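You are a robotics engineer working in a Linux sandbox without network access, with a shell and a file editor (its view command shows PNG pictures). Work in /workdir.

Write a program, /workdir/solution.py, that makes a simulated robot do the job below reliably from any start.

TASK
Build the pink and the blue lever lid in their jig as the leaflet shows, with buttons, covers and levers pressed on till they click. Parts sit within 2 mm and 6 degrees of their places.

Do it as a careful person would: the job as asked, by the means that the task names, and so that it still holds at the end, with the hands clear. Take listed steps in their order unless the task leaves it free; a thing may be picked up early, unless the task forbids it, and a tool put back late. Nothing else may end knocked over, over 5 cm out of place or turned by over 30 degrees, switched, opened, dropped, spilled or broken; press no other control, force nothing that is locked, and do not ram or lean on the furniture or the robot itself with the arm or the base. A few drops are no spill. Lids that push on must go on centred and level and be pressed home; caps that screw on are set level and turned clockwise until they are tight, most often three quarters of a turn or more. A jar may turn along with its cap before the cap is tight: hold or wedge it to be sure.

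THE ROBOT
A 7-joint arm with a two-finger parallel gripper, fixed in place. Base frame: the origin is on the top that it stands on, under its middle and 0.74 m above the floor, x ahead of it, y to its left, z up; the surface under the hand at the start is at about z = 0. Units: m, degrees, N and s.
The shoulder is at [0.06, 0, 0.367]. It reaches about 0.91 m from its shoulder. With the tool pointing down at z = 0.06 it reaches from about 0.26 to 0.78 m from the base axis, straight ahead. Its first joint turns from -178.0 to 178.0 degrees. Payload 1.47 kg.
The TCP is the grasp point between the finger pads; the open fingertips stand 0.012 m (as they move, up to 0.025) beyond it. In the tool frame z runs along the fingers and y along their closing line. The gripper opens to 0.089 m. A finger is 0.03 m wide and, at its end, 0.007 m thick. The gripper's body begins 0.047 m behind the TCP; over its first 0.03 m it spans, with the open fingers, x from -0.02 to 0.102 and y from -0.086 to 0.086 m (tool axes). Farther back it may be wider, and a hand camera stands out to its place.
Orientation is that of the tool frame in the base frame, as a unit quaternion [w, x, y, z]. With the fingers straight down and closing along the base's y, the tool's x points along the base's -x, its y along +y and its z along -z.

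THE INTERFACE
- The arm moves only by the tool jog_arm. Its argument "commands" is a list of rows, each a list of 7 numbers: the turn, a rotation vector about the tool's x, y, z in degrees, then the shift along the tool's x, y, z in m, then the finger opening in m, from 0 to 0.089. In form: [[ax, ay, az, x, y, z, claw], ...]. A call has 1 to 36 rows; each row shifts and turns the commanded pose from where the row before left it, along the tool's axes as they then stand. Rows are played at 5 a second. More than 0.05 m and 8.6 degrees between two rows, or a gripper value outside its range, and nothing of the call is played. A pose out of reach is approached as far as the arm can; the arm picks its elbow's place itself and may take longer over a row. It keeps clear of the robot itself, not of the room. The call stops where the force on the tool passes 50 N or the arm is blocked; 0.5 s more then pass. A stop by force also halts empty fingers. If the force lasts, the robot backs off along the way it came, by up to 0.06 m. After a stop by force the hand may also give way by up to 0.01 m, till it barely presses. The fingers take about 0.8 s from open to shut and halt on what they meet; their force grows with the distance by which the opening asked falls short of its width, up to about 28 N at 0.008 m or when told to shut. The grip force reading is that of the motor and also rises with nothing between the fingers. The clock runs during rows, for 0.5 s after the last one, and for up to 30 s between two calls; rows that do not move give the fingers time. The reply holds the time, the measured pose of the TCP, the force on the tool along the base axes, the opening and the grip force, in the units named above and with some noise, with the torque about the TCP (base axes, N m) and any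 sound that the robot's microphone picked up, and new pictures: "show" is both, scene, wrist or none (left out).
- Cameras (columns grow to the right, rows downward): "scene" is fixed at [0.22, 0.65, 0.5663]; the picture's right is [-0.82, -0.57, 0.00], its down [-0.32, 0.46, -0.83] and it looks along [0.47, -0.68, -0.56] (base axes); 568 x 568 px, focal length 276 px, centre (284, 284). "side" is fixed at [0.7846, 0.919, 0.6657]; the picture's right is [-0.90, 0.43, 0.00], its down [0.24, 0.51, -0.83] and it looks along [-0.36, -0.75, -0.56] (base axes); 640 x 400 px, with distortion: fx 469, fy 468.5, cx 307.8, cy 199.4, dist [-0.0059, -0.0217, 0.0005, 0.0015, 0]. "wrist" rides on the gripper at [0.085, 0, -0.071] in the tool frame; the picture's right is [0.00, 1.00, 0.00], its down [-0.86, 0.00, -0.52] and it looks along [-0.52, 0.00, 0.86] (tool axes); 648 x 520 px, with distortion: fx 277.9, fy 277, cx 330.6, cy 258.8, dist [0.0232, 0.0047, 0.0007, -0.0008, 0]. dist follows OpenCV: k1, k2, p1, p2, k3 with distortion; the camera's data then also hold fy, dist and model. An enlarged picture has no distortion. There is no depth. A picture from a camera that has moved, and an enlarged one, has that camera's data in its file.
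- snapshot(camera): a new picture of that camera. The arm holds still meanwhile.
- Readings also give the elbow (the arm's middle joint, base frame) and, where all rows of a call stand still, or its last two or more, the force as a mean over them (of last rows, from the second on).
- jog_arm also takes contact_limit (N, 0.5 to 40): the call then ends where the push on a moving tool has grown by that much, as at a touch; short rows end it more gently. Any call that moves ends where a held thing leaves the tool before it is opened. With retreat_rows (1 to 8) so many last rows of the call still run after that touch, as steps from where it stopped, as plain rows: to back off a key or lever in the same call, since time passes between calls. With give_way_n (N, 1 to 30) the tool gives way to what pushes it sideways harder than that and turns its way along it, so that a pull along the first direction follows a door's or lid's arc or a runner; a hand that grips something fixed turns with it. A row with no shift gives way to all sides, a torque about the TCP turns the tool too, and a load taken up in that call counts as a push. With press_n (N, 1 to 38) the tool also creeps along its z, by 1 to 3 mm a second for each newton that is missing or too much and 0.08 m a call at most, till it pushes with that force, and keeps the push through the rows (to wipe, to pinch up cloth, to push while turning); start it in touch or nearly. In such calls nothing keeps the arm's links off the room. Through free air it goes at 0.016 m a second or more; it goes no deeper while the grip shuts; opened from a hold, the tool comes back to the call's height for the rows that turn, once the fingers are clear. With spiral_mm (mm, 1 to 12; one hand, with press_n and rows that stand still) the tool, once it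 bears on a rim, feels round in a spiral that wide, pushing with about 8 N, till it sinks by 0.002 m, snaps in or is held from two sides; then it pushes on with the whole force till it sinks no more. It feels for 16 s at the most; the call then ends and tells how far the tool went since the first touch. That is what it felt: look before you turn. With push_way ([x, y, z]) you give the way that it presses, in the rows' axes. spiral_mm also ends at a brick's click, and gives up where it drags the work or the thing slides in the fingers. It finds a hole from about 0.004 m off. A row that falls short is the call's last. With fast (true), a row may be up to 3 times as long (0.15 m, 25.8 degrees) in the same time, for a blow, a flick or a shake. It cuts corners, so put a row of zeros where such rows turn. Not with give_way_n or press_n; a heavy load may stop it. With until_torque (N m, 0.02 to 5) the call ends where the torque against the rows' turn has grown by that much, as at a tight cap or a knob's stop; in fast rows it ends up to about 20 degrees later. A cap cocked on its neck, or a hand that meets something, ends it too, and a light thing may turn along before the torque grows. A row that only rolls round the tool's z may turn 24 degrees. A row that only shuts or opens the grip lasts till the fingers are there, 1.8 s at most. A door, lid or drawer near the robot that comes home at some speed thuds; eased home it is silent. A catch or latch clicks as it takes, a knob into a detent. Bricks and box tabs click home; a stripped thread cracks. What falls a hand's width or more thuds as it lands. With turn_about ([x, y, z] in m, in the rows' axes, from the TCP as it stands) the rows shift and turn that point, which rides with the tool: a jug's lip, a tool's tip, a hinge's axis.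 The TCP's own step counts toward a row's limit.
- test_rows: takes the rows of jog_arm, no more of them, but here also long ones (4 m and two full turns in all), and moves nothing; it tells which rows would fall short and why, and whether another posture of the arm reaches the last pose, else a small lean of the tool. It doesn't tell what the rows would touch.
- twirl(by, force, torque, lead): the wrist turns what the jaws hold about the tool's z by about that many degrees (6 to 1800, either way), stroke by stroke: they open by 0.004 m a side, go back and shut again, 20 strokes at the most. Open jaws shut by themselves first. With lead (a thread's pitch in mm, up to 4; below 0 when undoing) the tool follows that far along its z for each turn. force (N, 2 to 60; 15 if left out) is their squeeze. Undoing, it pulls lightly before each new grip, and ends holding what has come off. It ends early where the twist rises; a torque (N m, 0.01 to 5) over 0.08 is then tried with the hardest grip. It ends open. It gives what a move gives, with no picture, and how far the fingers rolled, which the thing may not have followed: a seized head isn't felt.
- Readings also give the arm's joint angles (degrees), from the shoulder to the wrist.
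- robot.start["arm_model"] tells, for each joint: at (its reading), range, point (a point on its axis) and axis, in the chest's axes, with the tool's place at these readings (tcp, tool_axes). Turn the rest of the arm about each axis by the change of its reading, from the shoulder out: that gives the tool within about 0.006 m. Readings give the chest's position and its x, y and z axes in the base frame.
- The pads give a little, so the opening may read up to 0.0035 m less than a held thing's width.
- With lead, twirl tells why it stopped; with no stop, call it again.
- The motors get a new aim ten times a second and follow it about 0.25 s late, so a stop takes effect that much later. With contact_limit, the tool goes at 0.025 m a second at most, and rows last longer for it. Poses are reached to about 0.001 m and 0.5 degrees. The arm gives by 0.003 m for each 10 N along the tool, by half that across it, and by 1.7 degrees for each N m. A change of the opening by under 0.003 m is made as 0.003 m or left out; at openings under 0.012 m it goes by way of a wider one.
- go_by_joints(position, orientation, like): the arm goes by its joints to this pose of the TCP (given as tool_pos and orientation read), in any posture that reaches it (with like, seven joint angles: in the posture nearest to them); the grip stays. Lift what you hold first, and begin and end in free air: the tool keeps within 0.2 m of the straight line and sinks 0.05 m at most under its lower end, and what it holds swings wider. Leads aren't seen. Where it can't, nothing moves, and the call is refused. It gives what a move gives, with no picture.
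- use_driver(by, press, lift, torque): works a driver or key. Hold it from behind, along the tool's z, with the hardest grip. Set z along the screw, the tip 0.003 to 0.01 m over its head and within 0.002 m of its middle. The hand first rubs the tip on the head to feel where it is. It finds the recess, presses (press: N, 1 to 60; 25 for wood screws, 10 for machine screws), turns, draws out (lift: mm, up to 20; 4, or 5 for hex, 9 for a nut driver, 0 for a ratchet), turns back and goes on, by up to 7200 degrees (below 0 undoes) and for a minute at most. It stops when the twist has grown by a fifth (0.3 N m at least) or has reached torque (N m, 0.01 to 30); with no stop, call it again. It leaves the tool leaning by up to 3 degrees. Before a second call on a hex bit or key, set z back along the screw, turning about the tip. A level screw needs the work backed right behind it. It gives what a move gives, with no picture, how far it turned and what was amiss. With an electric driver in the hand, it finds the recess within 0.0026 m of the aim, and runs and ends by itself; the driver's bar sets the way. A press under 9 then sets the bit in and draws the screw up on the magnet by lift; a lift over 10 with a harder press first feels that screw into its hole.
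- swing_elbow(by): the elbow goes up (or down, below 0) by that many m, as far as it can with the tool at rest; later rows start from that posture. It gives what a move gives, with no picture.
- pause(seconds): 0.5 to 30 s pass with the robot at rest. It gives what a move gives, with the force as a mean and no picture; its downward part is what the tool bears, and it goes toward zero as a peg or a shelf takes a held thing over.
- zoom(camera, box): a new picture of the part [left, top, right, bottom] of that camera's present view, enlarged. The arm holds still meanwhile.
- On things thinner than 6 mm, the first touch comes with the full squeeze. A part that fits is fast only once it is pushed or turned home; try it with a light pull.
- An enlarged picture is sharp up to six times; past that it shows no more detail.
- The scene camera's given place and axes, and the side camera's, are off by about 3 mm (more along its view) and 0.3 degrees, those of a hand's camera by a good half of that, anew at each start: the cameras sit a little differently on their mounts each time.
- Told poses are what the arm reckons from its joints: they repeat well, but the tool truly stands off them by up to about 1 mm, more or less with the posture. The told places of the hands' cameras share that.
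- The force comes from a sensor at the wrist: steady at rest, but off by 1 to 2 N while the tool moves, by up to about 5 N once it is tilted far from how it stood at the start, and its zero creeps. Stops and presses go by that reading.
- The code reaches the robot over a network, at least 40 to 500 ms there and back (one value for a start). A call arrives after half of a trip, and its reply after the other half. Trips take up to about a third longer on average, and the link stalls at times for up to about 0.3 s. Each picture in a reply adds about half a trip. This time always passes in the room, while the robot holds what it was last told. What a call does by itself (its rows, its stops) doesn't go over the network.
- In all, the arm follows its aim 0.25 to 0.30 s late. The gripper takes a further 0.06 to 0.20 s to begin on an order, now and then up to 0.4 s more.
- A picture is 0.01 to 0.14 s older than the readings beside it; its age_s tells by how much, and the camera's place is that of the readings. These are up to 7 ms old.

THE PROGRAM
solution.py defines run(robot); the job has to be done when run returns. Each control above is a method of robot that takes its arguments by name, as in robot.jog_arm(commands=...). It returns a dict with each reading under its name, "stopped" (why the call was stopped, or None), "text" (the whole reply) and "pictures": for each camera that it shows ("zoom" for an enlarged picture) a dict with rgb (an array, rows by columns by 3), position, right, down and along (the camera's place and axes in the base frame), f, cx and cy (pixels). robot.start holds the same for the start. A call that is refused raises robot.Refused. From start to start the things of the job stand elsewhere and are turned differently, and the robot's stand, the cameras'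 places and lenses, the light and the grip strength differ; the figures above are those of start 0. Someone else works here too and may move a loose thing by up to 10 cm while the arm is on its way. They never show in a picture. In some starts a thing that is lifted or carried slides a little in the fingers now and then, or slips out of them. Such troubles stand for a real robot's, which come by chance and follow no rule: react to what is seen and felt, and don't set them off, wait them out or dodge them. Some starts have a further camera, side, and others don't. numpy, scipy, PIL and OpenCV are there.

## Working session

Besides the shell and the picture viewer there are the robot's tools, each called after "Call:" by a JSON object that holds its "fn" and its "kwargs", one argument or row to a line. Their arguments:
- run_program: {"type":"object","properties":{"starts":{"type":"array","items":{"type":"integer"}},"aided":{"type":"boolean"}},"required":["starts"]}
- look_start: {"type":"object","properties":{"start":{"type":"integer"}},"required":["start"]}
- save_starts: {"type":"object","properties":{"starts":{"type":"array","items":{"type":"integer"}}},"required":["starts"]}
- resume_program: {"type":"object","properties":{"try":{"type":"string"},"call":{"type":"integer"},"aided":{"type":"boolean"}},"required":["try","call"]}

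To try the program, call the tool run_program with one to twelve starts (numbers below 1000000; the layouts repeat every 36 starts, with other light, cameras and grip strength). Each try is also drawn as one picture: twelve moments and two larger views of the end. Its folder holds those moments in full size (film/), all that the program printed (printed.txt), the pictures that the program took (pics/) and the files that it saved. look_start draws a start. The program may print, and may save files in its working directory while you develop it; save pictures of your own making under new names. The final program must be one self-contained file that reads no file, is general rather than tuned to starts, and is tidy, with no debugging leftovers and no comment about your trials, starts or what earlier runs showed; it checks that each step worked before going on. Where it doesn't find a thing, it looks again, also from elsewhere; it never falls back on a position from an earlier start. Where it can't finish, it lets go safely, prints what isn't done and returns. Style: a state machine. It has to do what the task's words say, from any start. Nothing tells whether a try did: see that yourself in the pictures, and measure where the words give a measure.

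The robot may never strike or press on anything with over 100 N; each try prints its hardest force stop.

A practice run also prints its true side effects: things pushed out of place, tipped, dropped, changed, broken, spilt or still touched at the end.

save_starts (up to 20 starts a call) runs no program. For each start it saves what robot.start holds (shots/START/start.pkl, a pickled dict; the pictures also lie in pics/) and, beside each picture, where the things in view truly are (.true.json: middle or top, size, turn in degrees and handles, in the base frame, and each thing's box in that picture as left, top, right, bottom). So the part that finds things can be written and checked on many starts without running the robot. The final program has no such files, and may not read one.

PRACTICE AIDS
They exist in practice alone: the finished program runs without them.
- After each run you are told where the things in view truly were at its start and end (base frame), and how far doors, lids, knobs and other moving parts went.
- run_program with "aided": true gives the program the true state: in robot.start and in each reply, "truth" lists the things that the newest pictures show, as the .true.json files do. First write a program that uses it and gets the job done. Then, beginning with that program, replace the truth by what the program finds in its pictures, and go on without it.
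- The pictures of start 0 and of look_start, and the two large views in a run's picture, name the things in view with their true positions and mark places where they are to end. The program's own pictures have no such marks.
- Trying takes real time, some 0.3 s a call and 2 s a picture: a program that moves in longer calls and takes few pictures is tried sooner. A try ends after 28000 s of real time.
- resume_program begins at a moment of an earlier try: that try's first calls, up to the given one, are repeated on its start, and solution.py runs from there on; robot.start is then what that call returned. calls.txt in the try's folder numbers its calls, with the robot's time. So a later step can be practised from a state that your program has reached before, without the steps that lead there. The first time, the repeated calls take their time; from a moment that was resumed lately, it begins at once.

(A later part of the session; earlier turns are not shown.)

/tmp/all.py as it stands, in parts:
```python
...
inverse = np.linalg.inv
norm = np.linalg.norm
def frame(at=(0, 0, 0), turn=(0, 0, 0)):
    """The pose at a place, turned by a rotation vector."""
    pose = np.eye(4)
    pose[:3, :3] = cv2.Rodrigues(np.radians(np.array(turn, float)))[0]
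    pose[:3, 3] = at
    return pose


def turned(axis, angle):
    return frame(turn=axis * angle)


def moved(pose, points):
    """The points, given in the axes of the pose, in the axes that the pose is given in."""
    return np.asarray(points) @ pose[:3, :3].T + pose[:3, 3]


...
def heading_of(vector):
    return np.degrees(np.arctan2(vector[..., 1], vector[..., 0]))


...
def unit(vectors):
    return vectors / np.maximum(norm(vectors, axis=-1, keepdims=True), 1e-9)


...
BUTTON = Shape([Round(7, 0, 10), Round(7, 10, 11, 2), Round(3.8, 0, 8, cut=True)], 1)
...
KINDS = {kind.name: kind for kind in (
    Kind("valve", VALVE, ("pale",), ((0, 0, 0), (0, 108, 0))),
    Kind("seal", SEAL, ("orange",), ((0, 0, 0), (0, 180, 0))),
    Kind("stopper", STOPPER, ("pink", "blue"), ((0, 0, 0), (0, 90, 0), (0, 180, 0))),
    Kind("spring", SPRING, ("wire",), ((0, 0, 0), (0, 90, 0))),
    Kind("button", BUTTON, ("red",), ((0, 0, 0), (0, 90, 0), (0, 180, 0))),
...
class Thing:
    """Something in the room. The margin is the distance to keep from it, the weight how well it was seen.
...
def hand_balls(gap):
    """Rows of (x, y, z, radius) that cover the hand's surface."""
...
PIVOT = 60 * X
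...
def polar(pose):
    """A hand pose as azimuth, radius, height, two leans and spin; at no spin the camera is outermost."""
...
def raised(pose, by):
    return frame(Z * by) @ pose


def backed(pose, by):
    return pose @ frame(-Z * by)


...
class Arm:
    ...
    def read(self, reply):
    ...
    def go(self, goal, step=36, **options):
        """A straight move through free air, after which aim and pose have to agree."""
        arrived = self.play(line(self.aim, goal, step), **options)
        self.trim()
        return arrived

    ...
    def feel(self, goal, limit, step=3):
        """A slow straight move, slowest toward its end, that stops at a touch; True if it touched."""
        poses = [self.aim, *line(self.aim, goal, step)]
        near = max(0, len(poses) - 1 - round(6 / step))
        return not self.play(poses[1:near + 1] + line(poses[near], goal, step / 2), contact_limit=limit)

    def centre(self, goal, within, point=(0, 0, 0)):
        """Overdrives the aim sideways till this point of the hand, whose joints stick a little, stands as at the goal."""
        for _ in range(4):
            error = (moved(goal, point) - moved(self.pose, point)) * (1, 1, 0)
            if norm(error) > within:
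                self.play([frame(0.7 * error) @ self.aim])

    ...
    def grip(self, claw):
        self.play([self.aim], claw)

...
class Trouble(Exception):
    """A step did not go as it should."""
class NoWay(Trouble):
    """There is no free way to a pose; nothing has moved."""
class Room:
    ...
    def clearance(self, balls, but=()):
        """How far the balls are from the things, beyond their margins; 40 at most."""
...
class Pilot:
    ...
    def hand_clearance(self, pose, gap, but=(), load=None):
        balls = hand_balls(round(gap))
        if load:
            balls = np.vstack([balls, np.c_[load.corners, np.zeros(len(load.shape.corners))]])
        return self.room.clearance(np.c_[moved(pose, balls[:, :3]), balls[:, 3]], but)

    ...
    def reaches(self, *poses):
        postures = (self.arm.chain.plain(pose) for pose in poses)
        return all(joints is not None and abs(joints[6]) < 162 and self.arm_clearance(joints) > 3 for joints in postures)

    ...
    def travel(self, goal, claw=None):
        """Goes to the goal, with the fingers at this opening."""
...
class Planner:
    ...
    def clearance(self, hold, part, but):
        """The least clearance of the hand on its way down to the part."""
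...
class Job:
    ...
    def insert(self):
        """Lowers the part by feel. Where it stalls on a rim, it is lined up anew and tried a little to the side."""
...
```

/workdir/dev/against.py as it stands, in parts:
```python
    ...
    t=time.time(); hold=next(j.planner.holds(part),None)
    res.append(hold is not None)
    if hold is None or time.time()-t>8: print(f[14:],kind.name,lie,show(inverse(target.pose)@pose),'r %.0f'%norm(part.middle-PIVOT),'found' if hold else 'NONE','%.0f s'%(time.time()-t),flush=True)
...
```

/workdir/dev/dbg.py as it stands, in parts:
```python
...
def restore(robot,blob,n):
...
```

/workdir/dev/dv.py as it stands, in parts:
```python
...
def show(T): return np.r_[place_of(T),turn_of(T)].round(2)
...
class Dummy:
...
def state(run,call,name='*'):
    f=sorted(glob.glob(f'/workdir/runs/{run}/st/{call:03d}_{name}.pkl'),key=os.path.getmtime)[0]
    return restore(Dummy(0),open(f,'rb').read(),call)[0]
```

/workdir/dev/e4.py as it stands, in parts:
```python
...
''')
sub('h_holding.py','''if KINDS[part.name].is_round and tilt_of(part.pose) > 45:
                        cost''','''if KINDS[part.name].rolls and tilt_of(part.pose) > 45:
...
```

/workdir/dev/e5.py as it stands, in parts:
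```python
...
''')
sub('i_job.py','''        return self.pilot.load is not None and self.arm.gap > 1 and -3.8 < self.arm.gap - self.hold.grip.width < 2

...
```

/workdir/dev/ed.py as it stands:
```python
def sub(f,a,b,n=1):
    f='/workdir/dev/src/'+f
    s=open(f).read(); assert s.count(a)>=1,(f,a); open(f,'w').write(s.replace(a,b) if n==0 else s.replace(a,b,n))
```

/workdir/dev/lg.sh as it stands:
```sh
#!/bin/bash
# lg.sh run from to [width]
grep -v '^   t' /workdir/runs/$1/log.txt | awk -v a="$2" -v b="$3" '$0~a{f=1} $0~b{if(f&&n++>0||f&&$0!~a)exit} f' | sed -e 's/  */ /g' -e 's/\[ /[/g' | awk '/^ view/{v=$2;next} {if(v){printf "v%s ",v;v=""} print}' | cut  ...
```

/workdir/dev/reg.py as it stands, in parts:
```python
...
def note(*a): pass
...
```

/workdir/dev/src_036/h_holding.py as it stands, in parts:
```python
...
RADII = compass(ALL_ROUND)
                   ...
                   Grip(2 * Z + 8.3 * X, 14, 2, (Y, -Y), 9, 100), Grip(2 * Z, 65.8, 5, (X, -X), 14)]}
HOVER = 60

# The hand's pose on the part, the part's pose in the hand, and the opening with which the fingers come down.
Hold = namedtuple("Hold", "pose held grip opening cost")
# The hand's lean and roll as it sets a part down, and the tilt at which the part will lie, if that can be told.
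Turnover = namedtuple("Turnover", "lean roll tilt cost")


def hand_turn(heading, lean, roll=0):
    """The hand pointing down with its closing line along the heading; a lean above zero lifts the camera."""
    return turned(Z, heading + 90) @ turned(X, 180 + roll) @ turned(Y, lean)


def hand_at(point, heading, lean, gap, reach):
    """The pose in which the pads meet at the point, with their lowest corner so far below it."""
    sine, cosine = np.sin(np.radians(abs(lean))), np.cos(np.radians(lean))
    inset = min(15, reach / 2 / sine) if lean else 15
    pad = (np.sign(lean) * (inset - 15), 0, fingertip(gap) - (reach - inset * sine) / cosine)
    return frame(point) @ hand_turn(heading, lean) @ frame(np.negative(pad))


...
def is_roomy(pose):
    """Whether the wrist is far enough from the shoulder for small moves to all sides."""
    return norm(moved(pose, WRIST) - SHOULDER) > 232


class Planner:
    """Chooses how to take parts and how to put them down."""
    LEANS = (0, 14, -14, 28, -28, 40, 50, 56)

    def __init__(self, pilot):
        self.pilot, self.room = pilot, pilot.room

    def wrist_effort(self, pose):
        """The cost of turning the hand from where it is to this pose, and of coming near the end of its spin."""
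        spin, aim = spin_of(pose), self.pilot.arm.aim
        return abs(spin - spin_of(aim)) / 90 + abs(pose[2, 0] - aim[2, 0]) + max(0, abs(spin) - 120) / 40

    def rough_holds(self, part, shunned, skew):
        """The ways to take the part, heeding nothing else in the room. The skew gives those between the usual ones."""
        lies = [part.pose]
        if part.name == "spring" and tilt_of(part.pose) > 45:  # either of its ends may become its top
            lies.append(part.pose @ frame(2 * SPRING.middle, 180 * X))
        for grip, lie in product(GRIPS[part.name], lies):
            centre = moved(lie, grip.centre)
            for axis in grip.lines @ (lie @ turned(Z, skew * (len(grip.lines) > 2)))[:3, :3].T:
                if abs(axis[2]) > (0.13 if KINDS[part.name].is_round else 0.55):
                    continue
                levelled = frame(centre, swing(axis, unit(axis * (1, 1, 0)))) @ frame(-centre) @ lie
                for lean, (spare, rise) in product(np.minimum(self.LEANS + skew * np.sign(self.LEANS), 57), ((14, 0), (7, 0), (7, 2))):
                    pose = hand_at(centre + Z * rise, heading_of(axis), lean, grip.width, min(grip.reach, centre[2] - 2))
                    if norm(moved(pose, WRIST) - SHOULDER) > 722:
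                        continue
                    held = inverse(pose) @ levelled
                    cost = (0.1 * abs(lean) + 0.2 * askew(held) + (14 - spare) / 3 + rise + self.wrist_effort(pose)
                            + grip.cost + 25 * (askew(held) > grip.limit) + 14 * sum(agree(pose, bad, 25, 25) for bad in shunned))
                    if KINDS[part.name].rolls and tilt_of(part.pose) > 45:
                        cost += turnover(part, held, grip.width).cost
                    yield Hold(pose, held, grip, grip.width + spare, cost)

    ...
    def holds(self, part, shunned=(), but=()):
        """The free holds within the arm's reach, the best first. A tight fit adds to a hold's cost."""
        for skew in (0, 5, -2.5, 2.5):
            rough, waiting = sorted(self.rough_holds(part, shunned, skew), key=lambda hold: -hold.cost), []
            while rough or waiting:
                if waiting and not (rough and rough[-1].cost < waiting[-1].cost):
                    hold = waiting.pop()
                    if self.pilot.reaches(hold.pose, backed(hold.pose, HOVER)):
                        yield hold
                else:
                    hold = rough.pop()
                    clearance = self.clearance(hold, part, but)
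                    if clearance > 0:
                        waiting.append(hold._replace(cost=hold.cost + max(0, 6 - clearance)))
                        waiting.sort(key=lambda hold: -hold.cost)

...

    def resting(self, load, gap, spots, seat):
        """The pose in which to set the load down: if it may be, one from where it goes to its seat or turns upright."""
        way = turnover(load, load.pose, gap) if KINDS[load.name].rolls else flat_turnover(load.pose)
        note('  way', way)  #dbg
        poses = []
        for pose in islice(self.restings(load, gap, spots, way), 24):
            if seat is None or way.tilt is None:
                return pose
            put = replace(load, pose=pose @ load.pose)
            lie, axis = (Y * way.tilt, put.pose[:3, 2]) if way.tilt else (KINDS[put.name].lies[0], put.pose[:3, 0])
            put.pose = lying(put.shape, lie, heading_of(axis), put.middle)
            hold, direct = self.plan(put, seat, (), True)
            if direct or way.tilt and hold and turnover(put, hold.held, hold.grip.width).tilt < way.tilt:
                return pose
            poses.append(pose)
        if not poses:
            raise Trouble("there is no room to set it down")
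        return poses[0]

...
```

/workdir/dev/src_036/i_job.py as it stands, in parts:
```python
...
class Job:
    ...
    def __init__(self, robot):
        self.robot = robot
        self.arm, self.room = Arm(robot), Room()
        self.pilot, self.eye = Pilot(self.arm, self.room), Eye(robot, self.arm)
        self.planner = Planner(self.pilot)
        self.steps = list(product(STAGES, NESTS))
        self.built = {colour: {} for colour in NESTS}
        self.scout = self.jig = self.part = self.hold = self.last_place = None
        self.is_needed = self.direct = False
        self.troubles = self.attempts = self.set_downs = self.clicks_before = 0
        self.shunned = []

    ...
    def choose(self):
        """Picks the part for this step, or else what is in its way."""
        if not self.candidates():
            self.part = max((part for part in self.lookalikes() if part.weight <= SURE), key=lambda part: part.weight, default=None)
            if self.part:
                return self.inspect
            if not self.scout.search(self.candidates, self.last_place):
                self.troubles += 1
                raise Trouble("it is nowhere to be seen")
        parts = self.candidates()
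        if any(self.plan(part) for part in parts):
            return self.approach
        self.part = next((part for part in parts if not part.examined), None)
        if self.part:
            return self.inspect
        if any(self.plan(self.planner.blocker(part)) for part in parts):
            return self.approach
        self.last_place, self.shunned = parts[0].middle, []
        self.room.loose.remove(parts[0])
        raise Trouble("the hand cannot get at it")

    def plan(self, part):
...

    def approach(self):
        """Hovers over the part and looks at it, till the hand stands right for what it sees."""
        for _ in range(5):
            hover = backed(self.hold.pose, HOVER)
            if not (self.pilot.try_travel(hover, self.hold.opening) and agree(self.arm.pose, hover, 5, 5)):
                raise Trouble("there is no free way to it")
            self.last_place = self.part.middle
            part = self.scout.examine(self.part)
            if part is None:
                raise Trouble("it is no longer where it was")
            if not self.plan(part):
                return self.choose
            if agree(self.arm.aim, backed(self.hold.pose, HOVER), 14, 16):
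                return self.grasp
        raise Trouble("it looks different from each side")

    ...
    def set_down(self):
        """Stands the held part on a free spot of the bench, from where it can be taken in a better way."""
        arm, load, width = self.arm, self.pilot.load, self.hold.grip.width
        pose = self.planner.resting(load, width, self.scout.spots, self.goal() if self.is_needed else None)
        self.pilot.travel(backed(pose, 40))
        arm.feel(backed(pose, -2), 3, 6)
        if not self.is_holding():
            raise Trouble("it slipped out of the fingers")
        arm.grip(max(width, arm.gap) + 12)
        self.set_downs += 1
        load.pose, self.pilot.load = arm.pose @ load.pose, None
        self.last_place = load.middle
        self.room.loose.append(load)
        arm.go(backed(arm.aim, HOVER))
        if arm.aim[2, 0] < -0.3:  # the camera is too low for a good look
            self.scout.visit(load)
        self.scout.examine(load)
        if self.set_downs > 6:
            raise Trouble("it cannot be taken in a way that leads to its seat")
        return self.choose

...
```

```bash
cd /workdir/dev; cat > /tmp/e.py <<'E'
import sys; sys.path.insert(0,'/workdir/dev')
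from ed import sub
sub('h_holding.py','''def hand_at(point, heading, lean, gap, reach):
    """The pose in which the pads meet at the point, with their lowest corner so far below it."""
    sine, cosine = np.sin(np.radians(abs(lean))), np.cos(np.radians(lean))
    inset = min(15, reach / 2 / sine) if lean else 15
''','''def hand_at(point, heading, lean, gap, reach, inset=15):
    """The pose in which the pads meet at the point, with their lowest corner so far below it and at most so far aside."""
    sine, cosine = np.sin(np.radians(abs(lean))), np.cos(np.radians(lean))
    inset = min(inset, reach / 2 / sine) if lean else 15
''')
sub('h_holding.py','''    LEANS = (0, 14, -14, 28, -28, 40, 50, 56)
''','''    LEANS = np.array([0, 14, -14, 28, -28, 40, 50, 56])
    # The usual holds, then those between them, then those near the pads' edge: a turn of the closing line, leans and inset.
    ROUNDS = [*((skew, np.minimum(LEANS + skew * np.sign(LEANS), 57), 15) for skew, LEANS in product((0, 5, -2.5, 2.5), [LEANS])),
              *((skew, (0.1, -0.1, 7, -7), inset) for inset in (8, 3.5) for skew in (0, 5))]
''')
sub('h_holding.py','''    def rough_holds(self, part, shunned, skew):
        """The ways to take the part, heeding nothing else in the room. The skew gives those between the usual ones."""''','''    def rough_holds(self, part, shunned, skew, leans, inset):
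        """The ways to take the part, heeding nothing else in the room."""''')
sub('h_holding.py','''product(np.minimum(self.LEANS + skew * np.sign(self.LEANS), 57), ((14, 0), (7, 0), (7, 2))):
                    pose = hand_at(centre + Z * rise, heading_of(axis), lean, grip.width, min(grip.reach, centre[2] - 2))''','''product(leans, ((14, 0), (7, 0), (7, 2))):
                    pose = hand_at(centre + Z * rise, heading_of(axis), lean, grip.width, min(grip.reach, centre[2] - 2), inset)''')
sub('h_holding.py','''        for skew in (0, 5, -2.5, 2.5):
            rough, waiting = sorted(self.rough_holds(part, shunned, skew), key=lambda hold: -hold.cost), []''','''        for ways in self.ROUNDS:
            rough, waiting = sorted(self.rough_holds(part, shunned, *ways), key=lambda hold: -hold.cost), []''')
E
python3 /tmp/e.py
(timeout 560 python3 against.py 1 120 jig > /tmp/o1 2>&1 & timeout 560 python3 against.py 2 60 leaflet > /tmp/o2 2>&1; wait); cat /tmp/o1 /tmp/o2 | sed 's/  */ /g' | cut -c1-170
```

```text
036_start32/st/519_choose.pkl lever (0, -5, 0) [28.5 77.4 2.4 1.4 -4.9 31.3] r 396 NONE 3 s
036_start36/st/265_choose.pkl spring (0, 0, 0) [ 80.7 -50.3 0. -0. -0. -158.9] r 465 found 9 s
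036_start42/st/176_choose.pkl spring (0, 0, 0) [-31.9 -50.3 0. 0. 0. 179. ] r 325 found 8 s
036_start36/st/265_choose.pkl spring (0, 0, 0) [ -34.5 -50.5 0. -0. -0. -122.6] r 355 found 9 s
036_start36/st/228_choose.pkl spring (0, 0, 0) [ 24.6 -50.1 0. -0. -0. -119.6] r 411 found 8 s
jig 0.9916666666666667
036_start39/st/371_choose.pkl lever (0, -5, 0) [-241.8 -40.8 2.4 -6.7 -1.6 -153. ] r 583 NONE 1 s
036_start43/st/241_choose.pkl button (0, 0, 0) [137.6 102.2 0. 0. 0. -17.1] r 488 NONE 6 s
036_start46/st/102_choose.pkl seal (0, 0, 0) [-227.5 14.5 0. 0. 0. 140.9] r 357 found 10 s
036_start41/st/294_choose.pkl button (0, 180, 0) [102. 101.8 11. 109. 143.3 -0. ] r 460 NONE 7 s
036_start38/st/297_choose.pkl cover (0, 0, 0) [240.9 1.2 0. 0. 0. 140.3] r 702 NONE 3 s
036_start46/st/213_choose.pkl spring (0, 0, 0) [-216.6 4.7 0. 0. 0. 110.7] r 370 NONE 5 s
036_start43/st/315_choose.pkl cover (0, 0, 0) [240.1 -50.5 0. 0. 0. -88.6] r 673 NONE 3 s
036_start36/st/228_choose.pkl spring (0, 90, 0) [ 184.3 103.1 5.8 119.2 15.9 -119.2] r 614 NONE 4 s
036_start32/st/269_choose.pkl button (0, 0, 0) [-132.6 102.8 0. 0. 0. -59.1] r 370 NONE 6 s
036_start38/st/192_choose.pkl spring (0, 0, 0) [216.6 21.3 0. 0. 0. 15.1] r 673 NONE 4 s
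036_start45/st/343_choose.pkl lever (0, -5, 0) [-220.8 -56.1 2.4 3.7 -4.1 84.4] r 592 NONE 1 s
036_start39/st/129_choose.pkl stopper (0, 0, 0) [-231.6 -80.9 0. -0. -0. -146.5] r 625 NONE 5 s
036_start42/st/194_choose.pkl spring (0, 0, 0) [-75.5 101.3 0. 0. 0. 102.7] r 428 NONE 5 s
036_start42/st/290_choose.pkl button (0, 0, 0) [ 217.3 36.5 0. -0. -0. -150.8] r 673 NONE 4 s
036_start46/st/267_choose.pkl button (0, 0, 0) [-217.8 -59.1 0. 0. 0. 151.9] r 431 NONE 5 s
036_start40/st/259_choose.pkl button (0, 0, 0) [217.2 81.2 0. 0. 0. 138.9] r 645 NONE 5 s
leaflet 0.75
```

```bash
cd /workdir/dev; cat > /tmp/t1.py <<'E'
import sys; sys.path.insert(0,'/workdir/dev')
from dv import *
for s in (32,36,37,38,39,40,41,42,43,44,45,46):
    f=sorted(glob.glob(f'/workdir/runs/036_start{s}/st/*_choose.pkl'))[3]
    j=restore(Dummy(0),open(f,'rb').read(),0)[0]; print(s,j.scout.leaflet.margin,end='; ')
j=state('036_start43',241,'choose'); j.room.loose=[]
L=j.scout.leaflet
part=Thing('button',BUTTON,L.pose@frame((137.6,102.2,0))); j.room.loose=[part]
print(L.margin)
for ways in j.planner.ROUNDS[-2:-1]+j.planner.ROUNDS[:1]:
  hs=list(j.planner.rough_holds(part,(),*ways))
  cs=[(min(j.pilot.hand_clearance(backed(h.pose,b),h.opening,[part,j.room.table]) for b in (0,20,40,60)),h) for h in hs]
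  cs.sort(key=lambda p:-p[0])
  for c,h in cs[:4]: print(round(c,1),show(inverse(L.pose)@h.pose),j.planner.clearance(h,part,()),j.pilot.reaches(h.pose))
E
python3 /tmp/t1.py; grep -h "button" /workdir/runs/030_start27/printed.txt | head -5; ./lg.sh 030_start27 'STATE choose button' 'zzz' 200 | head -40
```

```text
32 2; 36 2; 37 2; 38 2; 39 2; 40 2; 41 2; 42 2; 43 2; 44 2; 45 2; 46 2; 2
-2.0 [ 137.6  113.7   29.4 -127.2 -127.2   -0.1] -2.035264380210407 True
-3.0 [ 137.6  113.7   27.4 -127.2 -127.2   -0.1] -3.0126708612163213 True
-3.0 [ 137.6  113.7   27.4 -127.2 -127.2   -0.1] -3.0126708612163213 True
-4.1 [ 130.2  111.    29.4  -76.  -163.1   -0.1] -4.12597849826588 False
2.9 [137.6 113.3  30.9  93.5 -93.5  49.7] 2.923743592573814 False
2.2 [137.6 113.3  28.9  93.5 -93.5  49.7] 1.9644841793432732 False
1.9 [137.6 113.3  28.9  93.5 -93.5  49.7] 1.9463371115678854 False
0.5 [139.5 113.1  30.9  83.8 -99.9  44.6] 0.5111245269355891 False
button of the blue lid: the arm the held thing left the tool; the commanded pose is now the measured one
button of the blue lid: the hand cannot get at it
button of the blue lid: the hand cannot get at it
button of the blue lid: the hand cannot get at it
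button of the blue lid: the hand cannot get at it
STATE choose button pink 427 s call 222
plan button [377.9 -391.5 0. 0. 0. 0. ] [-50.9 504.3 27.4 -0. -0. 70.9] open 28 cost 0.1 True
STATE approach button pink 428 s call 222
v44  seen button red [378.6 -392.3 0. 0. 0. 0. ] (191, 0.9, 1.0, 0.74) w4.0; doubts
v45  lies [378.7 -392.2 0. 0. 0. -0. ] 0.49; [379.2 -392. 11. -0. 180. 0. ] 0.52;
plan button [379.2 -392. 11. -0. 180. 0. ] [-51.7 501.2 30. 44. -23.7 61.7] open 28 cost 31.9 False
v46  seen button red [378.7 -392.2 0. 0. 0. 0. ] (172, 0.87, 1.0, 0.79) w4.0; doubts
plan button [378.7 -392.2 0. 0. 0. 0. ] [-50.9 505.4 27.4 -0. -0. 70.9] open 28 cost 0.8 True
v47  seen button red [378.7 -392.1 0. 0. 0. 0. ] (190, 0.89, 1.0, 0.75) w4.0; doubts
plan button [378.7 -392.1 0. 0. 0. 0. ] [-50.9 505.3 27.4 -0. -0. 70.9] open 28 cost 0.0 True
STATE grasp button pink 453 s call 239
grasped 13.700000000000001 [-0.3 -0.1 0.4 0.1 0.1 -0. ]
STATE carry button pink 458 s call 242
STATE line_up button pink 462 s call 244
v48 held [-0. 0.2 0.1] [-0.1 0.1 -0.1] 0.45
base stopper [-0.1 -0. 0. ] [0. 0. 0.] 0.55
STATE insert button pink 464 s call 246
insert 0 height 51.2 off [0.8 -0.6 1.2 0.1 -0.2 9.9]
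STATE release button pink 469 s call 248
v49 seated [0.1 -0.6 0.3 0. -0. 0. ] 0.73 88
STATE press button pink 475 s call 252
pressed 1 force 16.2 [0.5 0.8 0.6]
STATE next_step button pink 492 s call 260
STATE choose button blue 492 s call 260
plan button [397.2 -46.3 0. 0. 0. 0. ] [-7.8 340.4 27.4 -0. -0. 47.8] open 28 cost 0.3 True
STATE approach button blue 492 s call 260
v50  seen button red [397.3 -45.7 0. 0. 0. 0. ] (188, 0.88, 1.0, 0.78) w4.0; doubts
plan button [397.3 -45.7 0. 0. 0. 0. ] [-7.7 340.4 27.4 -0. -0. 47.7] open 28 cost 0.0 True
STATE grasp button blue 497 s call 265
grasped 14.0 [-0.7 0.5 -0.4 -0.1 -0. 0.2]
STATE carry button blue 502 s call 268
TROUBLE the arm the held thing left the tool; the commanded pose is now the measured one
STATE recover button blue 505 s call 270
STATE choose button blue 506 s call 271
v51  seen cover blue [309.4 -468. 0. 0. 0. -86.2] (3191, 0.87, 1.0, 0.62) w1.4; doubts [318. -75.]
v52  seen doubts [311. -471.]
v53  seen cover blue [310.2 -467.9 -0. 0. 0. -85.9] (3086, 0.77, 1.0, 0.58) w1.9; rest black [406.3 -539.2 0. 0. 0. 179.9] (1543, 0.88, 1.0, 0.41) w1.7 (old); lever pale [444.6 -596.7 1.9 5.2 -1.8 124
v54  seen rest black [406.3 -539.3 0. 0. 0. -0.1] (1543, 0.88, 1.0, 0.43) w2.3; button red [478.6 -449. 7. -108.4 32.3 108.4] (115, 0.91, 0.51, 0.48) w0.4; doubts [444. -596.]
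v55  seen rest black [405.8 60.7 0. 0. 0. 179.9] (1648, 0.9, 1.0, 0.46) w1.8; lever pale [335.5 -57.8 -0.4 1.3 -5.5 24.2] (992, 0.91, 1.0, 0.54) w1.5; doubts
v56  seen rest black [407.5 60.7 0. 0. 0. 0.3] (998, 0.71, 0.95, 0.52) w1.1 (old); doubts
```

```bash
cd /workdir/dev; cat > /tmp/e.py <<'E'
import sys; sys.path.insert(0,'/workdir/dev')
from ed import sub
sub('h_holding.py','''def hand_at(point, heading, lean, gap, reach, inset=15):
    """The pose in which the pads meet at the point, with their lowest corner so far below it and at most so far aside."""
    sine, cosine = np.sin(np.radians(abs(lean))), np.cos(np.radians(lean))
    inset = min(inset, reach / 2 / sine) if lean else 15
''','''def hand_at(point, heading, lean, gap, reach, inset=None):
    """The pose in which the pads meet at the point, with their lowest corner so far below it and by the inset beside it."""
    sine, cosine = np.sin(np.radians(abs(lean))), np.cos(np.radians(lean))
    inset = inset or (min(15, reach / 2 / sine) if lean else 15)
''')
sub('h_holding.py','''    LEANS = np.array([0, 14, -14, 28, -28, 40, 50, 56])
    # The usual holds, then those between them, then those near the pads' edge: a turn of the closing line, leans and inset.
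    ROUNDS = [*((skew, np.minimum(LEANS + skew * np.sign(LEANS), 57), 15) for skew, LEANS in product((0, 5, -2.5, 2.5), [LEANS])),
              *((skew, (0.1, -0.1, 7, -7), inset) for inset in (8, 3.5) for skew in (0, 5))]
''','')
sub('h_holding.py','''HOVER = 60
''','''HOVER = 60
# The rounds in which holds are sought: the usual ones, those between them, and those near an edge of the pads.
# Each has a turn of the closing lines, the hand's leans and the part's inset on the pads.
LEANS = np.array([0, 14, -14, 28, -28, 40, 50, 56])
ROUNDS = [*((skew, np.minimum(LEANS + skew * np.sign(LEANS), 57), None) for skew in (0, 5, -2.5, 2.5)),
          *((skew, (4, -4), inset) for inset in (8, 22, 3.5, 26.5) for skew in (0, 5))]
''')
sub('h_holding.py','self.ROUNDS','ROUNDS')
E
python3 /tmp/e.py; grep -n -A3 'class Planner' src/h_holding.py
(timeout 560 python3 against.py 1 120 jig > /tmp/o1 2>&1 & timeout 560 python3 against.py 2 60 leaflet > /tmp/o2 2>&1; wait); cat /tmp/o1 /tmp/o2 | sed 's/  */ /g' | grep -v found | cut -c1-170
```

```text
82:class Planner:
83-    """Chooses how to take parts and how to put them down."""
84-
85-    def __init__(self, pilot):
036_start32/st/519_choose.pkl lever (0, -5, 0) [28.5 77.4 2.4 1.4 -4.9 31.3] r 396 NONE 2 s
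jig 0.9916666666666667
036_start39/st/371_choose.pkl lever (0, -5, 0) [-241.8 -40.8 2.4 -6.7 -1.6 -153. ] r 583 NONE 1 s
036_start46/st/126_choose.pkl seal (0, 0, 0) [227.7 32.7 0. 0. 0. 49.9] r 670 NONE 8 s
036_start46/st/102_choose.pkl seal (0, 0, 0) [-227.5 14.5 0. 0. 0. 140.9] r 357 NONE 12 s
036_start38/st/297_choose.pkl cover (0, 0, 0) [240.9 1.2 0. 0. 0. 140.3] r 702 NONE 3 s
036_start46/st/213_choose.pkl spring (0, 0, 0) [-216.6 4.7 0. 0. 0. 110.7] r 370 NONE 6 s
036_start43/st/315_choose.pkl cover (0, 0, 0) [240.1 -50.5 0. 0. 0. -88.6] r 673 NONE 3 s
036_start36/st/228_choose.pkl spring (0, 90, 0) [ 184.3 103.1 5.8 119.2 15.9 -119.2] r 614 NONE 4 s
036_start38/st/192_choose.pkl spring (0, 0, 0) [216.6 21.3 0. 0. 0. 15.1] r 673 NONE 4 s
036_start45/st/343_choose.pkl lever (0, -5, 0) [-220.8 -56.1 2.4 3.7 -4.1 84.4] r 592 NONE 1 s
036_start39/st/129_choose.pkl stopper (0, 0, 0) [-231.6 -80.9 0. -0. -0. -146.5] r 625 NONE 6 s
036_start42/st/290_choose.pkl button (0, 0, 0) [ 217.3 36.5 0. -0. -0. -150.8] r 673 NONE 5 s
036_start46/st/267_choose.pkl button (0, 0, 0) [-217.8 -59.1 0. 0. 0. 151.9] r 431 NONE 6 s
036_start40/st/259_choose.pkl button (0, 0, 0) [217.2 81.2 0. 0. 0. 138.9] r 645 NONE 5 s
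leaflet 0.7833333333333333
```

```bash
cd /workdir/dev; cat > /tmp/t1.py <<'E'
import sys; sys.path.insert(0,'/workdir/dev')
from dv import *
im=np.zeros((800,1300,3),np.uint8)
def px(p): return int(650+p[0]),int(150+p[1])
cv2.rectangle(im,px((-210,-97)),px((210,95)),(255,255,255),1)
for run in sorted(glob.glob('/workdir/runs/03[056]_start*')):
    fs=sorted(glob.glob(run+'/st/*_choose.pkl'))
    if not fs: continue
    try: j=restore(Dummy(0),open(fs[0],'rb').read(),0)[0]
    except Exception as e: print(run,e); continue
    B=inverse(j.scout.leaflet.pose)
    for t in j.room.loose: cv2.circle(im,px(moved(B,t.middle)),4,(0,255,0) if t.name!='rest' else (100,100,100),-1)
    cv2.circle(im,px(moved(B,PIVOT)),8,(0,0,255),1)
    cv2.polylines(im,[np.int32([px(p) for p in moved(B@j.jig.pose,[(-99,-44,0),(99,-44,0),(99,54,0),(-99,54,0)])])],True,(255,100,0))
cv2.imwrite('/tmp/a.png',cv2.resize(im,None,fx=.7,fy=.7,interpolation=cv2.INTER_AREA))
E
python3 /tmp/t1.py
```

```text
(no output)
```

View /tmp/a.png

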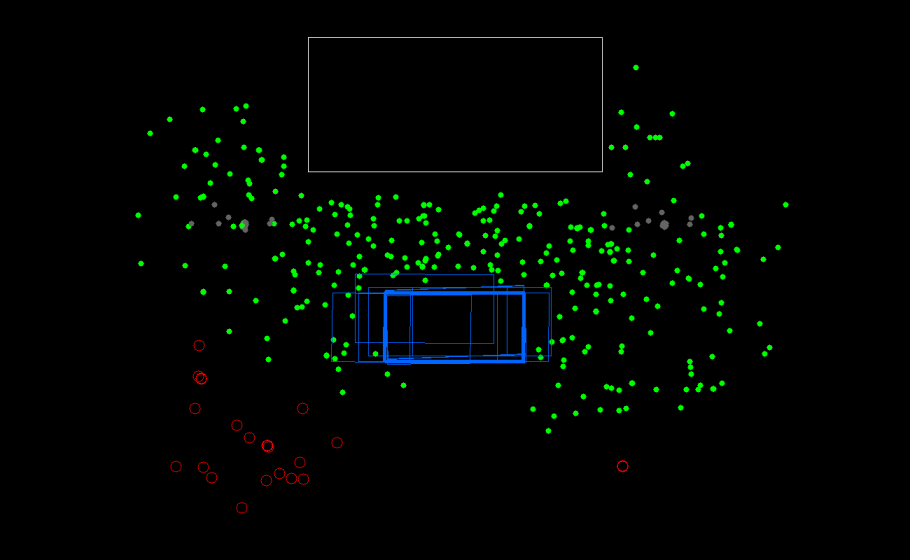

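```bash
cd /workdir/dev; cat > /tmp/e.py <<'E'
import sys; sys.path.insert(0,'/workdir/dev')
from ed import sub
sub('h_holding.py','''    def resting(self, load, gap, spots, seat):''','''    def dragging(self, part):
        """A pose in which the shut fingers rest on the part, and a shift that draws it into the open."""
        def openness(shift):
            ball = np.array([[*(part.middle + shift), part.shape.radius + 20]])
            return self.room.clearance(ball, but) - abs(norm(part.middle + shift - PIVOT) - 450) / 8
        but, corners, tips = [part, self.room.table], part.corners, hand_balls(0)[:, :3]
        top = corners[corners[:, 2] > corners[:, 2].max() - 1.5].mean(0)
        shifts = sorted(45 * RADII[::3], key=openness, reverse=True)[:4]
        for shift, tilt, spin in product(shifts, (0, 20, 35, 45), (0, 90, 180, 270)):
            turn = turned(np.cross(Z, unit(shift)), tilt) @ hand_turn(heading_of(shift) + spin, 0)
            points = moved(turn, tips)
            touch = frame(top - points[points[:, 2] < points[:, 2].min() + 0.1].mean(0)) @ turn
            poses = [frame(way) @ backed(touch, back) for way in (0 * shift, shift) for back in (0, HOVER)]
            if all(is_roomy(pose) and self.pilot.hand_clearance(pose, 0, [part]) > 1 for pose in poses) and self.pilot.reaches(*poses):
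                return touch, shift
        self.room.loose.remove(part)
        raise NoWay("the hand cannot get at it")

    def resting(self, load, gap, spots, seat):''')
sub('i_job.py','''        self.last_place, self.shunned = parts[0].middle, []
        self.room.loose.remove(parts[0])
        raise Trouble("the hand cannot get at it")
''','''        self.part = parts[0]
        return self.drag
''')
sub('i_job.py','''    def approach(self):''','''    def drag(self):
        """Draws a part that cannot be taken where it lies into the open, with the shut fingers resting on it."""
        arm, part = self.arm, self.part
        self.last_place, self.shunned = part.middle, []
        touch, shift = self.planner.dragging(part)
        note('drag', polar(touch), shift)  #dbg
        self.pilot.travel(backed(touch, HOVER), 0)
        arm.go(backed(touch, 10))
        arm.feel(raised(touch, -4), 3)
        arm.go(frame(shift - Z) @ arm.aim, 4)
        arm.go(backed(arm.aim, HOVER))
        part.pose = frame(shift) @ part.pose
        self.count_shift()
        return self.inspect

    def count_shift(self):
        self.shifts += 1
        if self.shifts > 6:
            raise Trouble("it cannot be taken in a way that leads to its seat")

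    def approach(self):''')
sub('i_job.py','''        self.set_downs += 1
''','')
sub('i_job.py','''        if self.set_downs > 6:
            raise Trouble("it cannot be taken in a way that leads to its seat")
''','''        self.count_shift()
''')
E
python3 /tmp/e.py; sed -i 's/self\.shifts/self.handlings/g; s/self\.set_downs/self.handlings/g; s/count_shift/count_handling/g' src/i_job.py; grep -n 'handling' src/i_job.py
sed -i "s/    res.append(hold is not None)/    if hold is None:\n        try:\n            touch,shift=j.planner.dragging(part); part.pose=frame(shift)@part.pose; hold=next(j.planner.holds(part),None); print('drag',polar(touch),shift,hold is not None)\n        except NoWay: pass\n    res.append(hold is not None)/" against.py
(timeout 560 python3 against.py 3 100 rest > /tmp/o1 2>&1 & timeout 560 python3 against.py 2 60 leaflet > /tmp/o2 2>&1; wait); cat /tmp/o1 /tmp/o2 | sed 's/  */ /g' | grep -v found | cut -c1-170
```

```text
34:        self.troubles = self.attempts = self.handlings = self.clicks_before = 0
172:        self.hold, self.direct = self.planner.plan(part, goal, self.shunned, self.handlings > 0)
197:        self.count_handling()
200:    def count_handling(self):
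201:        self.handlings += 1
202:        if self.handlings > 6:
261:        self.count_handling()
394:        self.troubles, self.handlings, self.shunned = 0, 0, []
rest 1.0
drag [ -35.3 580.4 37.5 20.2 -28.6 -144.7] [-45. 0. 0.] False
036_start39/st/371_choose.pkl lever (0, -5, 0) [-241.8 -40.8 2.4 -6.7 -1.6 -153. ] r 547 NONE 3 s
036_start46/st/126_choose.pkl seal (0, 0, 0) [227.7 32.7 0. 0. 0. 49.9] r 670 NONE 10 s
drag [-22.9 349.2 33.1 35.9 -27.1 -37.1] [-39. -22.5 0. ] True
036_start38/st/297_choose.pkl cover (0, 0, 0) [240.9 1.2 0. 0. 0. 140.3] r 702 NONE 2 s
drag [-21.9 362.3 37.8 35.4 -27.8 -38.1] [-39. -22.5 0. ] True
drag [ -7.6 674.9 55.2 -34.7 -4.7 97.6] [ 0. 45. 0.] True
drag [ 18.2 606. 33.3 -33.6 -30. 41.8] [-39. 22.5 0. ] True
036_start38/st/192_choose.pkl spring (0, 0, 0) [216.6 21.3 0. 0. 0. 15.1] r 673 NONE 4 s
036_start45/st/343_choose.pkl lever (0, -5, 0) [-220.8 -56.1 2.4 3.7 -4.1 84.4] r 592 NONE 1 s
036_start39/st/129_choose.pkl stopper (0, 0, 0) [-231.6 -80.9 0. -0. -0. -146.5] r 625 NONE 5 s
036_start42/st/290_choose.pkl button (0, 0, 0) [ 217.3 36.5 0. -0. -0. -150.8] r 673 NONE 4 s
036_start46/st/267_choose.pkl button (0, 0, 0) [-217.8 -59.1 0. 0. 0. 151.9] r 431 NONE 5 s
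036_start40/st/259_choose.pkl button (0, 0, 0) [217.2 81.2 0. 0. 0. 138.9] r 645 NONE 4 s
leaflet 0.85
```

```bash
cd /workdir/dev; cat > /tmp/t1.py <<'E'
import sys; sys.path.insert(0,'/workdir/dev')
from dv import *
for run,call,name,at,turn in (('036_start40',259,'button',(217.2,81.2,0),0),('036_start46',267,'button',(-217.8,-59.1,0),0),('036_start46',126,'seal',(227.7,32.7,0),0)):
    j=state(run,call,'choose'); j.room.loose=[t for t in j.room.loose if t.name=='rest']; self=j.planner
    L=j.scout.leaflet; B=inverse(L.pose)
    part=Thing(name,KINDS[name].shape,L.pose@frame(at)); j.room.loose+=[part]
    print('pivot',moved(B,PIVOT))
    def openness(shift):
            ball = np.array([[*(part.middle + shift), part.shape.radius + 20]])
            return self.room.clearance(ball, but) - abs(norm(part.middle + shift - PIVOT) - 450) / 8
    but, corners, tips = [part, self.room.table], part.corners, hand_balls(0)[:, :3]
    top = corners[corners[:, 2] > corners[:, 2].max() - 1.5].mean(0)
    shifts = sorted(45 * RADII[::3], key=openness, reverse=True)[:4]
    for shift in shifts:
      print(B[:3,:3]@shift,end=' ')
      for tilt, spin in product((20, 35, 45), (0, 90, 180, 270)):
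            turn = turned(np.cross(Z, unit(shift)), tilt) @ hand_turn(heading_of(shift) + spin, 0)
            points = moved(turn, tips)
            touch = frame(top - points[points[:, 2] < points[:, 2].min() + 0.1].mean(0)) @ turn
            poses = [frame(way) @ backed(touch, back) for way in (0 * shift, shift) for back in (0, HOVER)]
            print('%.0f%s'%(min(self.pilot.hand_clearance(pose, 0, [part]) for pose in poses),'r' if self.pilot.reaches(*poses) else '-'),end=' ')
      print()
E
python3 /tmp/t1.py
```

```text
pivot [-250.2  526.     0. ]
[45.   0.1  0. ] -3- -4- -3- -4- -3- -3- -3- -3- -2- -3- -2- -7- 
[38.9 22.5  0. ] -3r -6r -3r -3r -3- -3- -3- -3- -2- -3- -2- -7r 
[ 39.  -22.5   0. ] -7- -7- -7- -7- -3- -5- -3- -5- -14- -3- -15- -7- 
[-0.1 45.   0. ] -3- -7r -3r -3r -3- -3r -3r -3r -3- -2r -3r -7r 
pivot [-363.5  346.1    0. ]
[-43.3  12.3   0. ] -70- -27- -44- -27- -65r -18r -36- -18r -61r -13- -31- -45- 
[-31.3  32.3   0. ] -43- -47- -21- -25- -28r -24- -7- -6r -18- -7- -6- -71- 
[-43.6 -11.    0. ] -101- -59- -81- -59- -111- -72- -94- -72- -111- -79- -102- -50- 
[-11.   43.6   0. ] -7- -58- -7- -25- -7- -27- -7- -7- -7- -7- -7- -79- 
pivot [-365.5  343.4    0. ]
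[43.6 11.   0. ] -7- -7- -7- -5- 4- -6- 4- 2- 10- -3- 10- -7- 
[ 43.3 -12.3   0. ] -5- -7- -9- -6- -5- -6- -20- -5- -13- -6- -27- -7- 
[32.3 31.3  0. ] -6- -7- -6- -7- -1- -7- -1- 1- 7- -4- 7- -7- 
[ 31.3 -32.3   0. ] -35- -28- -36- -29- -73- -63- -66- -56- -94- -81- -86- -7- 
```

```bash
cd /workdir/dev; for s in 41 43 45; do echo == $s; grep -n 'pressed 0' /workdir/runs/036_start$s/log.txt; done; n=$(grep -n 'pressed 0' /workdir/runs/036_start41/log.txt | head -1 | cut -d: -f1); sed -n "$((n-32)),$((n+22))p" /workdir/runs/036_start41/log.txt | sed -e 's/  */ /g' -e 's/J \[[^]]*\]//' | cut -c1-130
```

```text
== 41
715:pressed 0 force 6.9 [ 0.8  0.6 -0.8]
== 43
908:pressed 0 force 5.1 [ 1.5  2.1 -2. ]
928:pressed 0 force 8.9 [ 1.   1.7 -1.6]
== 45
 t566.8 [ 8.1 203.4 85.4 2.8 13.7 -13. ]  F [-0.3 -0.7 -0.3] g59.5 
 t567.5 [ 8.1 203.1 85.2 2.8 13.6 -12.9]  F [-0.1 -0.9 -0.1] g59.5 
 t568.3 [ 8.5 204.2 85.2 2.9 13.6 -13.4]  F [ 0.1 -0.9 -0.2] g59.5 
 t569.1 [ 8.1 203.3 84.7 2.8 13.6 -12.9]  F [-0.3 -1.2 -0.4] g59.5 
 t569.9 [ 8.1 203.4 84.7 2.8 13.6 -12.9]  F [-0.1 -1. -0.5] g59.5 
 t571.7 [ 8.1 204. 75.9 2.8 13.6 -13. ]  F [-0.3 -0.7 1.1] g59.5 stopped in row 6: the force on the tool changed by as much as was
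rub at 42.8
 t574.5 [ 8.4 203.6 74.1 2.8 13.6 -13.2]  F [ 0. -1. -0.6] g59.5 
 t575.6 [ 8.3 203.4 73.7 2.8 13.6 -13.2]  F [-0.4 -1.1 0.5] g59.5 stopped in row 3: the force on the tool changed by as much as wa
insert 0 height 40.6 off [-0.4 0.3 2.1 -0.1 -0.2 0.2]
STATE release cover blue 707 s call 419
 t576.6 [ 8.3 203.4 73.6 2.8 13.6 -13.2]  F [-0.2 -0.7 -0.5] g66.8 
 t577.6 [ 8.2 202.8 123.2 2.8 13.5 -13.1]  F [-0.2 -1. -0.5] g66.8 
 t578.6 [ 8.2 203.1 123.1 2.8 13.6 -13.1]  F [-0.3 -1. -0.4] g66.8 
 view 67
seated [-0.6 -0. 0.5 -0.3 0.1 0.4] 0.37 560
STATE press cover blue 710 s call 423
 t580.2 [ 8.2 203.2 123.9 2.8 13.6 -13.1]  F [-0.1 -0.7 -0.3] g0.0 
 t581.5 [ 6.7 197.6 124. -10.1 12.1 39. ]  F [-0.1 -0.8 -0.3] g0.0 
 t582.3 [ 6.7 198. 113. -10.1 12.2 38.7]  F [-0.1 -0.9 -0.2] g0.0 
 t584.6 [ 6.7 198.1 93.9 -10.1 12.2 38.7]  F [-0.4 -0.8 0.3] g0.0 stopped in row 9: the force on the tool changed by as much as wa
 t585.3 [ 6.7 198.2 93.7 -10.1 12.2 38.6]  F [-0.7 -1.3 2.8] g0.0 
 t586.1 [ 6.7 198.3 93.5 -10.1 12.2 38.6]  F [-1.4 -1.6 6.7] g0.0 
 t586.9 [ 6.7 198.3 93.4 -10. 12.3 38.7]  F [-2.7 -2.1 10.9] g0.0 
 t587.7 [ 6.7 198.2 93.3 -10. 12.3 38.7]  F [-3.8 -2.5 14.9] g0.0 
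 t588.4 [ 6.6 198.2 93.1 -10. 12.4 38.8]  F [-5.6 -3.6 22.9] g0.0 
 t589.2 [ 6.6 198.3 93. -10.1 12.5 38.9]  F [-6.6 -3.8 26.4] g0.0 
 t590.0 [ 6.6 198.3 92.9 -10.1 12.6 38.9]  F [-7.6 -4.4 30.5] g0.0 
 t590.8 [ 6.6 198.3 92.8 -10.1 12.6 38.9]  F [-8.2 -4.7 34.3] g0.0 
 t591.5 [ 6.8 198.4 92.8 -10.2 12.6 38.5]  F [-8. -7.6 37.7] g0.0 
 t592.3 [ 6.7 198.7 92.7 -10.1 12.7 38.7]  F [-9.4 -6.7 41.8] g0.0 
 t593.3 [ 6.8 198.8 93.3 -10.1 12.8 38.6]  F [-1. -1.6 6.7] g0.0 stopped in row 1: the force on the tool passed its limit at 53 N 
pressed 0 force 6.9 [ 0.8 0.6 -0.8]
 t594.1 [ 6.7 197.3 126.5 -10. 12.3 38.7]  F [ 0.4 -1. -0.8] g0.0 
TROUBLE it did not click
STATE recover cover blue 747 s call 439
 t595.2 [ 6.6 197.3 126.6 -10. 12.3 38.7]  F [ 0.2 -0.7 -0.9] g0.0 
STATE press cover blue 747 s call 440
 t596.2 [ 6.9 197.6 112. -9.9 12.4 38.4]  F [-0.1 -1.2 -0.6] g0.0 
 t596.9 [ 6.5 197.4 111.7 -10. 12.3 38.8]  F [ 0.2 -0.5 -0.9] g0.0 
 t599.2 [ 6.6 197.4 93. -10. 12.3 38.7]  F [-0.3 -0.7 0.7] g0.0 stopped in row 9: the force on the tool changed by as much as was 
 t600.0 [ 6.6 197.5 92.9 -10. 12.3 38.7]  F [-0.6 -0.9 3.4] g0.0 
 t600.8 [ 6.7 197.7 92.8 -10. 12.3 38.7]  F [-1.5 -1.2 6.9] g0.0 
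 t601.5 [ 6.7 197.9 91.5 -10.1 12.4 38.7]  F [-3.9 -1.1 12.8] g0.0 snap 
pressed 1 force 13.7 [0.5 0.3 1.1]
 t602.5 [ 6.8 197.4 127.2 -10.1 12.2 38.7]  F [ 0. -0.8 -0.4] g0.0 
STATE next_step cover blue 756 s call 447
STATE choose lever pink 756 s call 447
plan lever [447.7 433.7 4. -3.7 -4.6 -41.6] [ 50.9 582.4 28.8 -0. -0. 87.3] open 31.8 cost 1.9 True
STATE approach lever pink 756 s call 447
 t603.8 [ 6.7 197.5 127.1 -10. 12.3 38.6]  F [-0.2 -0.9 -0.6] g32.0 
 t606.7 [ 50.8 582.2 128.1 0. -0.1 87.4]  F [-0.3 -0.5 -0.6] g32.0 
 t608.5 [ 50.9 582.3 89. 0. 0. 87.3]  F [ 0. -1.1 -0.4] g32.0 
 t609.5 [ 50.9 582.4 89.3 0. 0. 87.3]  F [-0.1 -0.9 -0.6] g32.0 
 view 68
```

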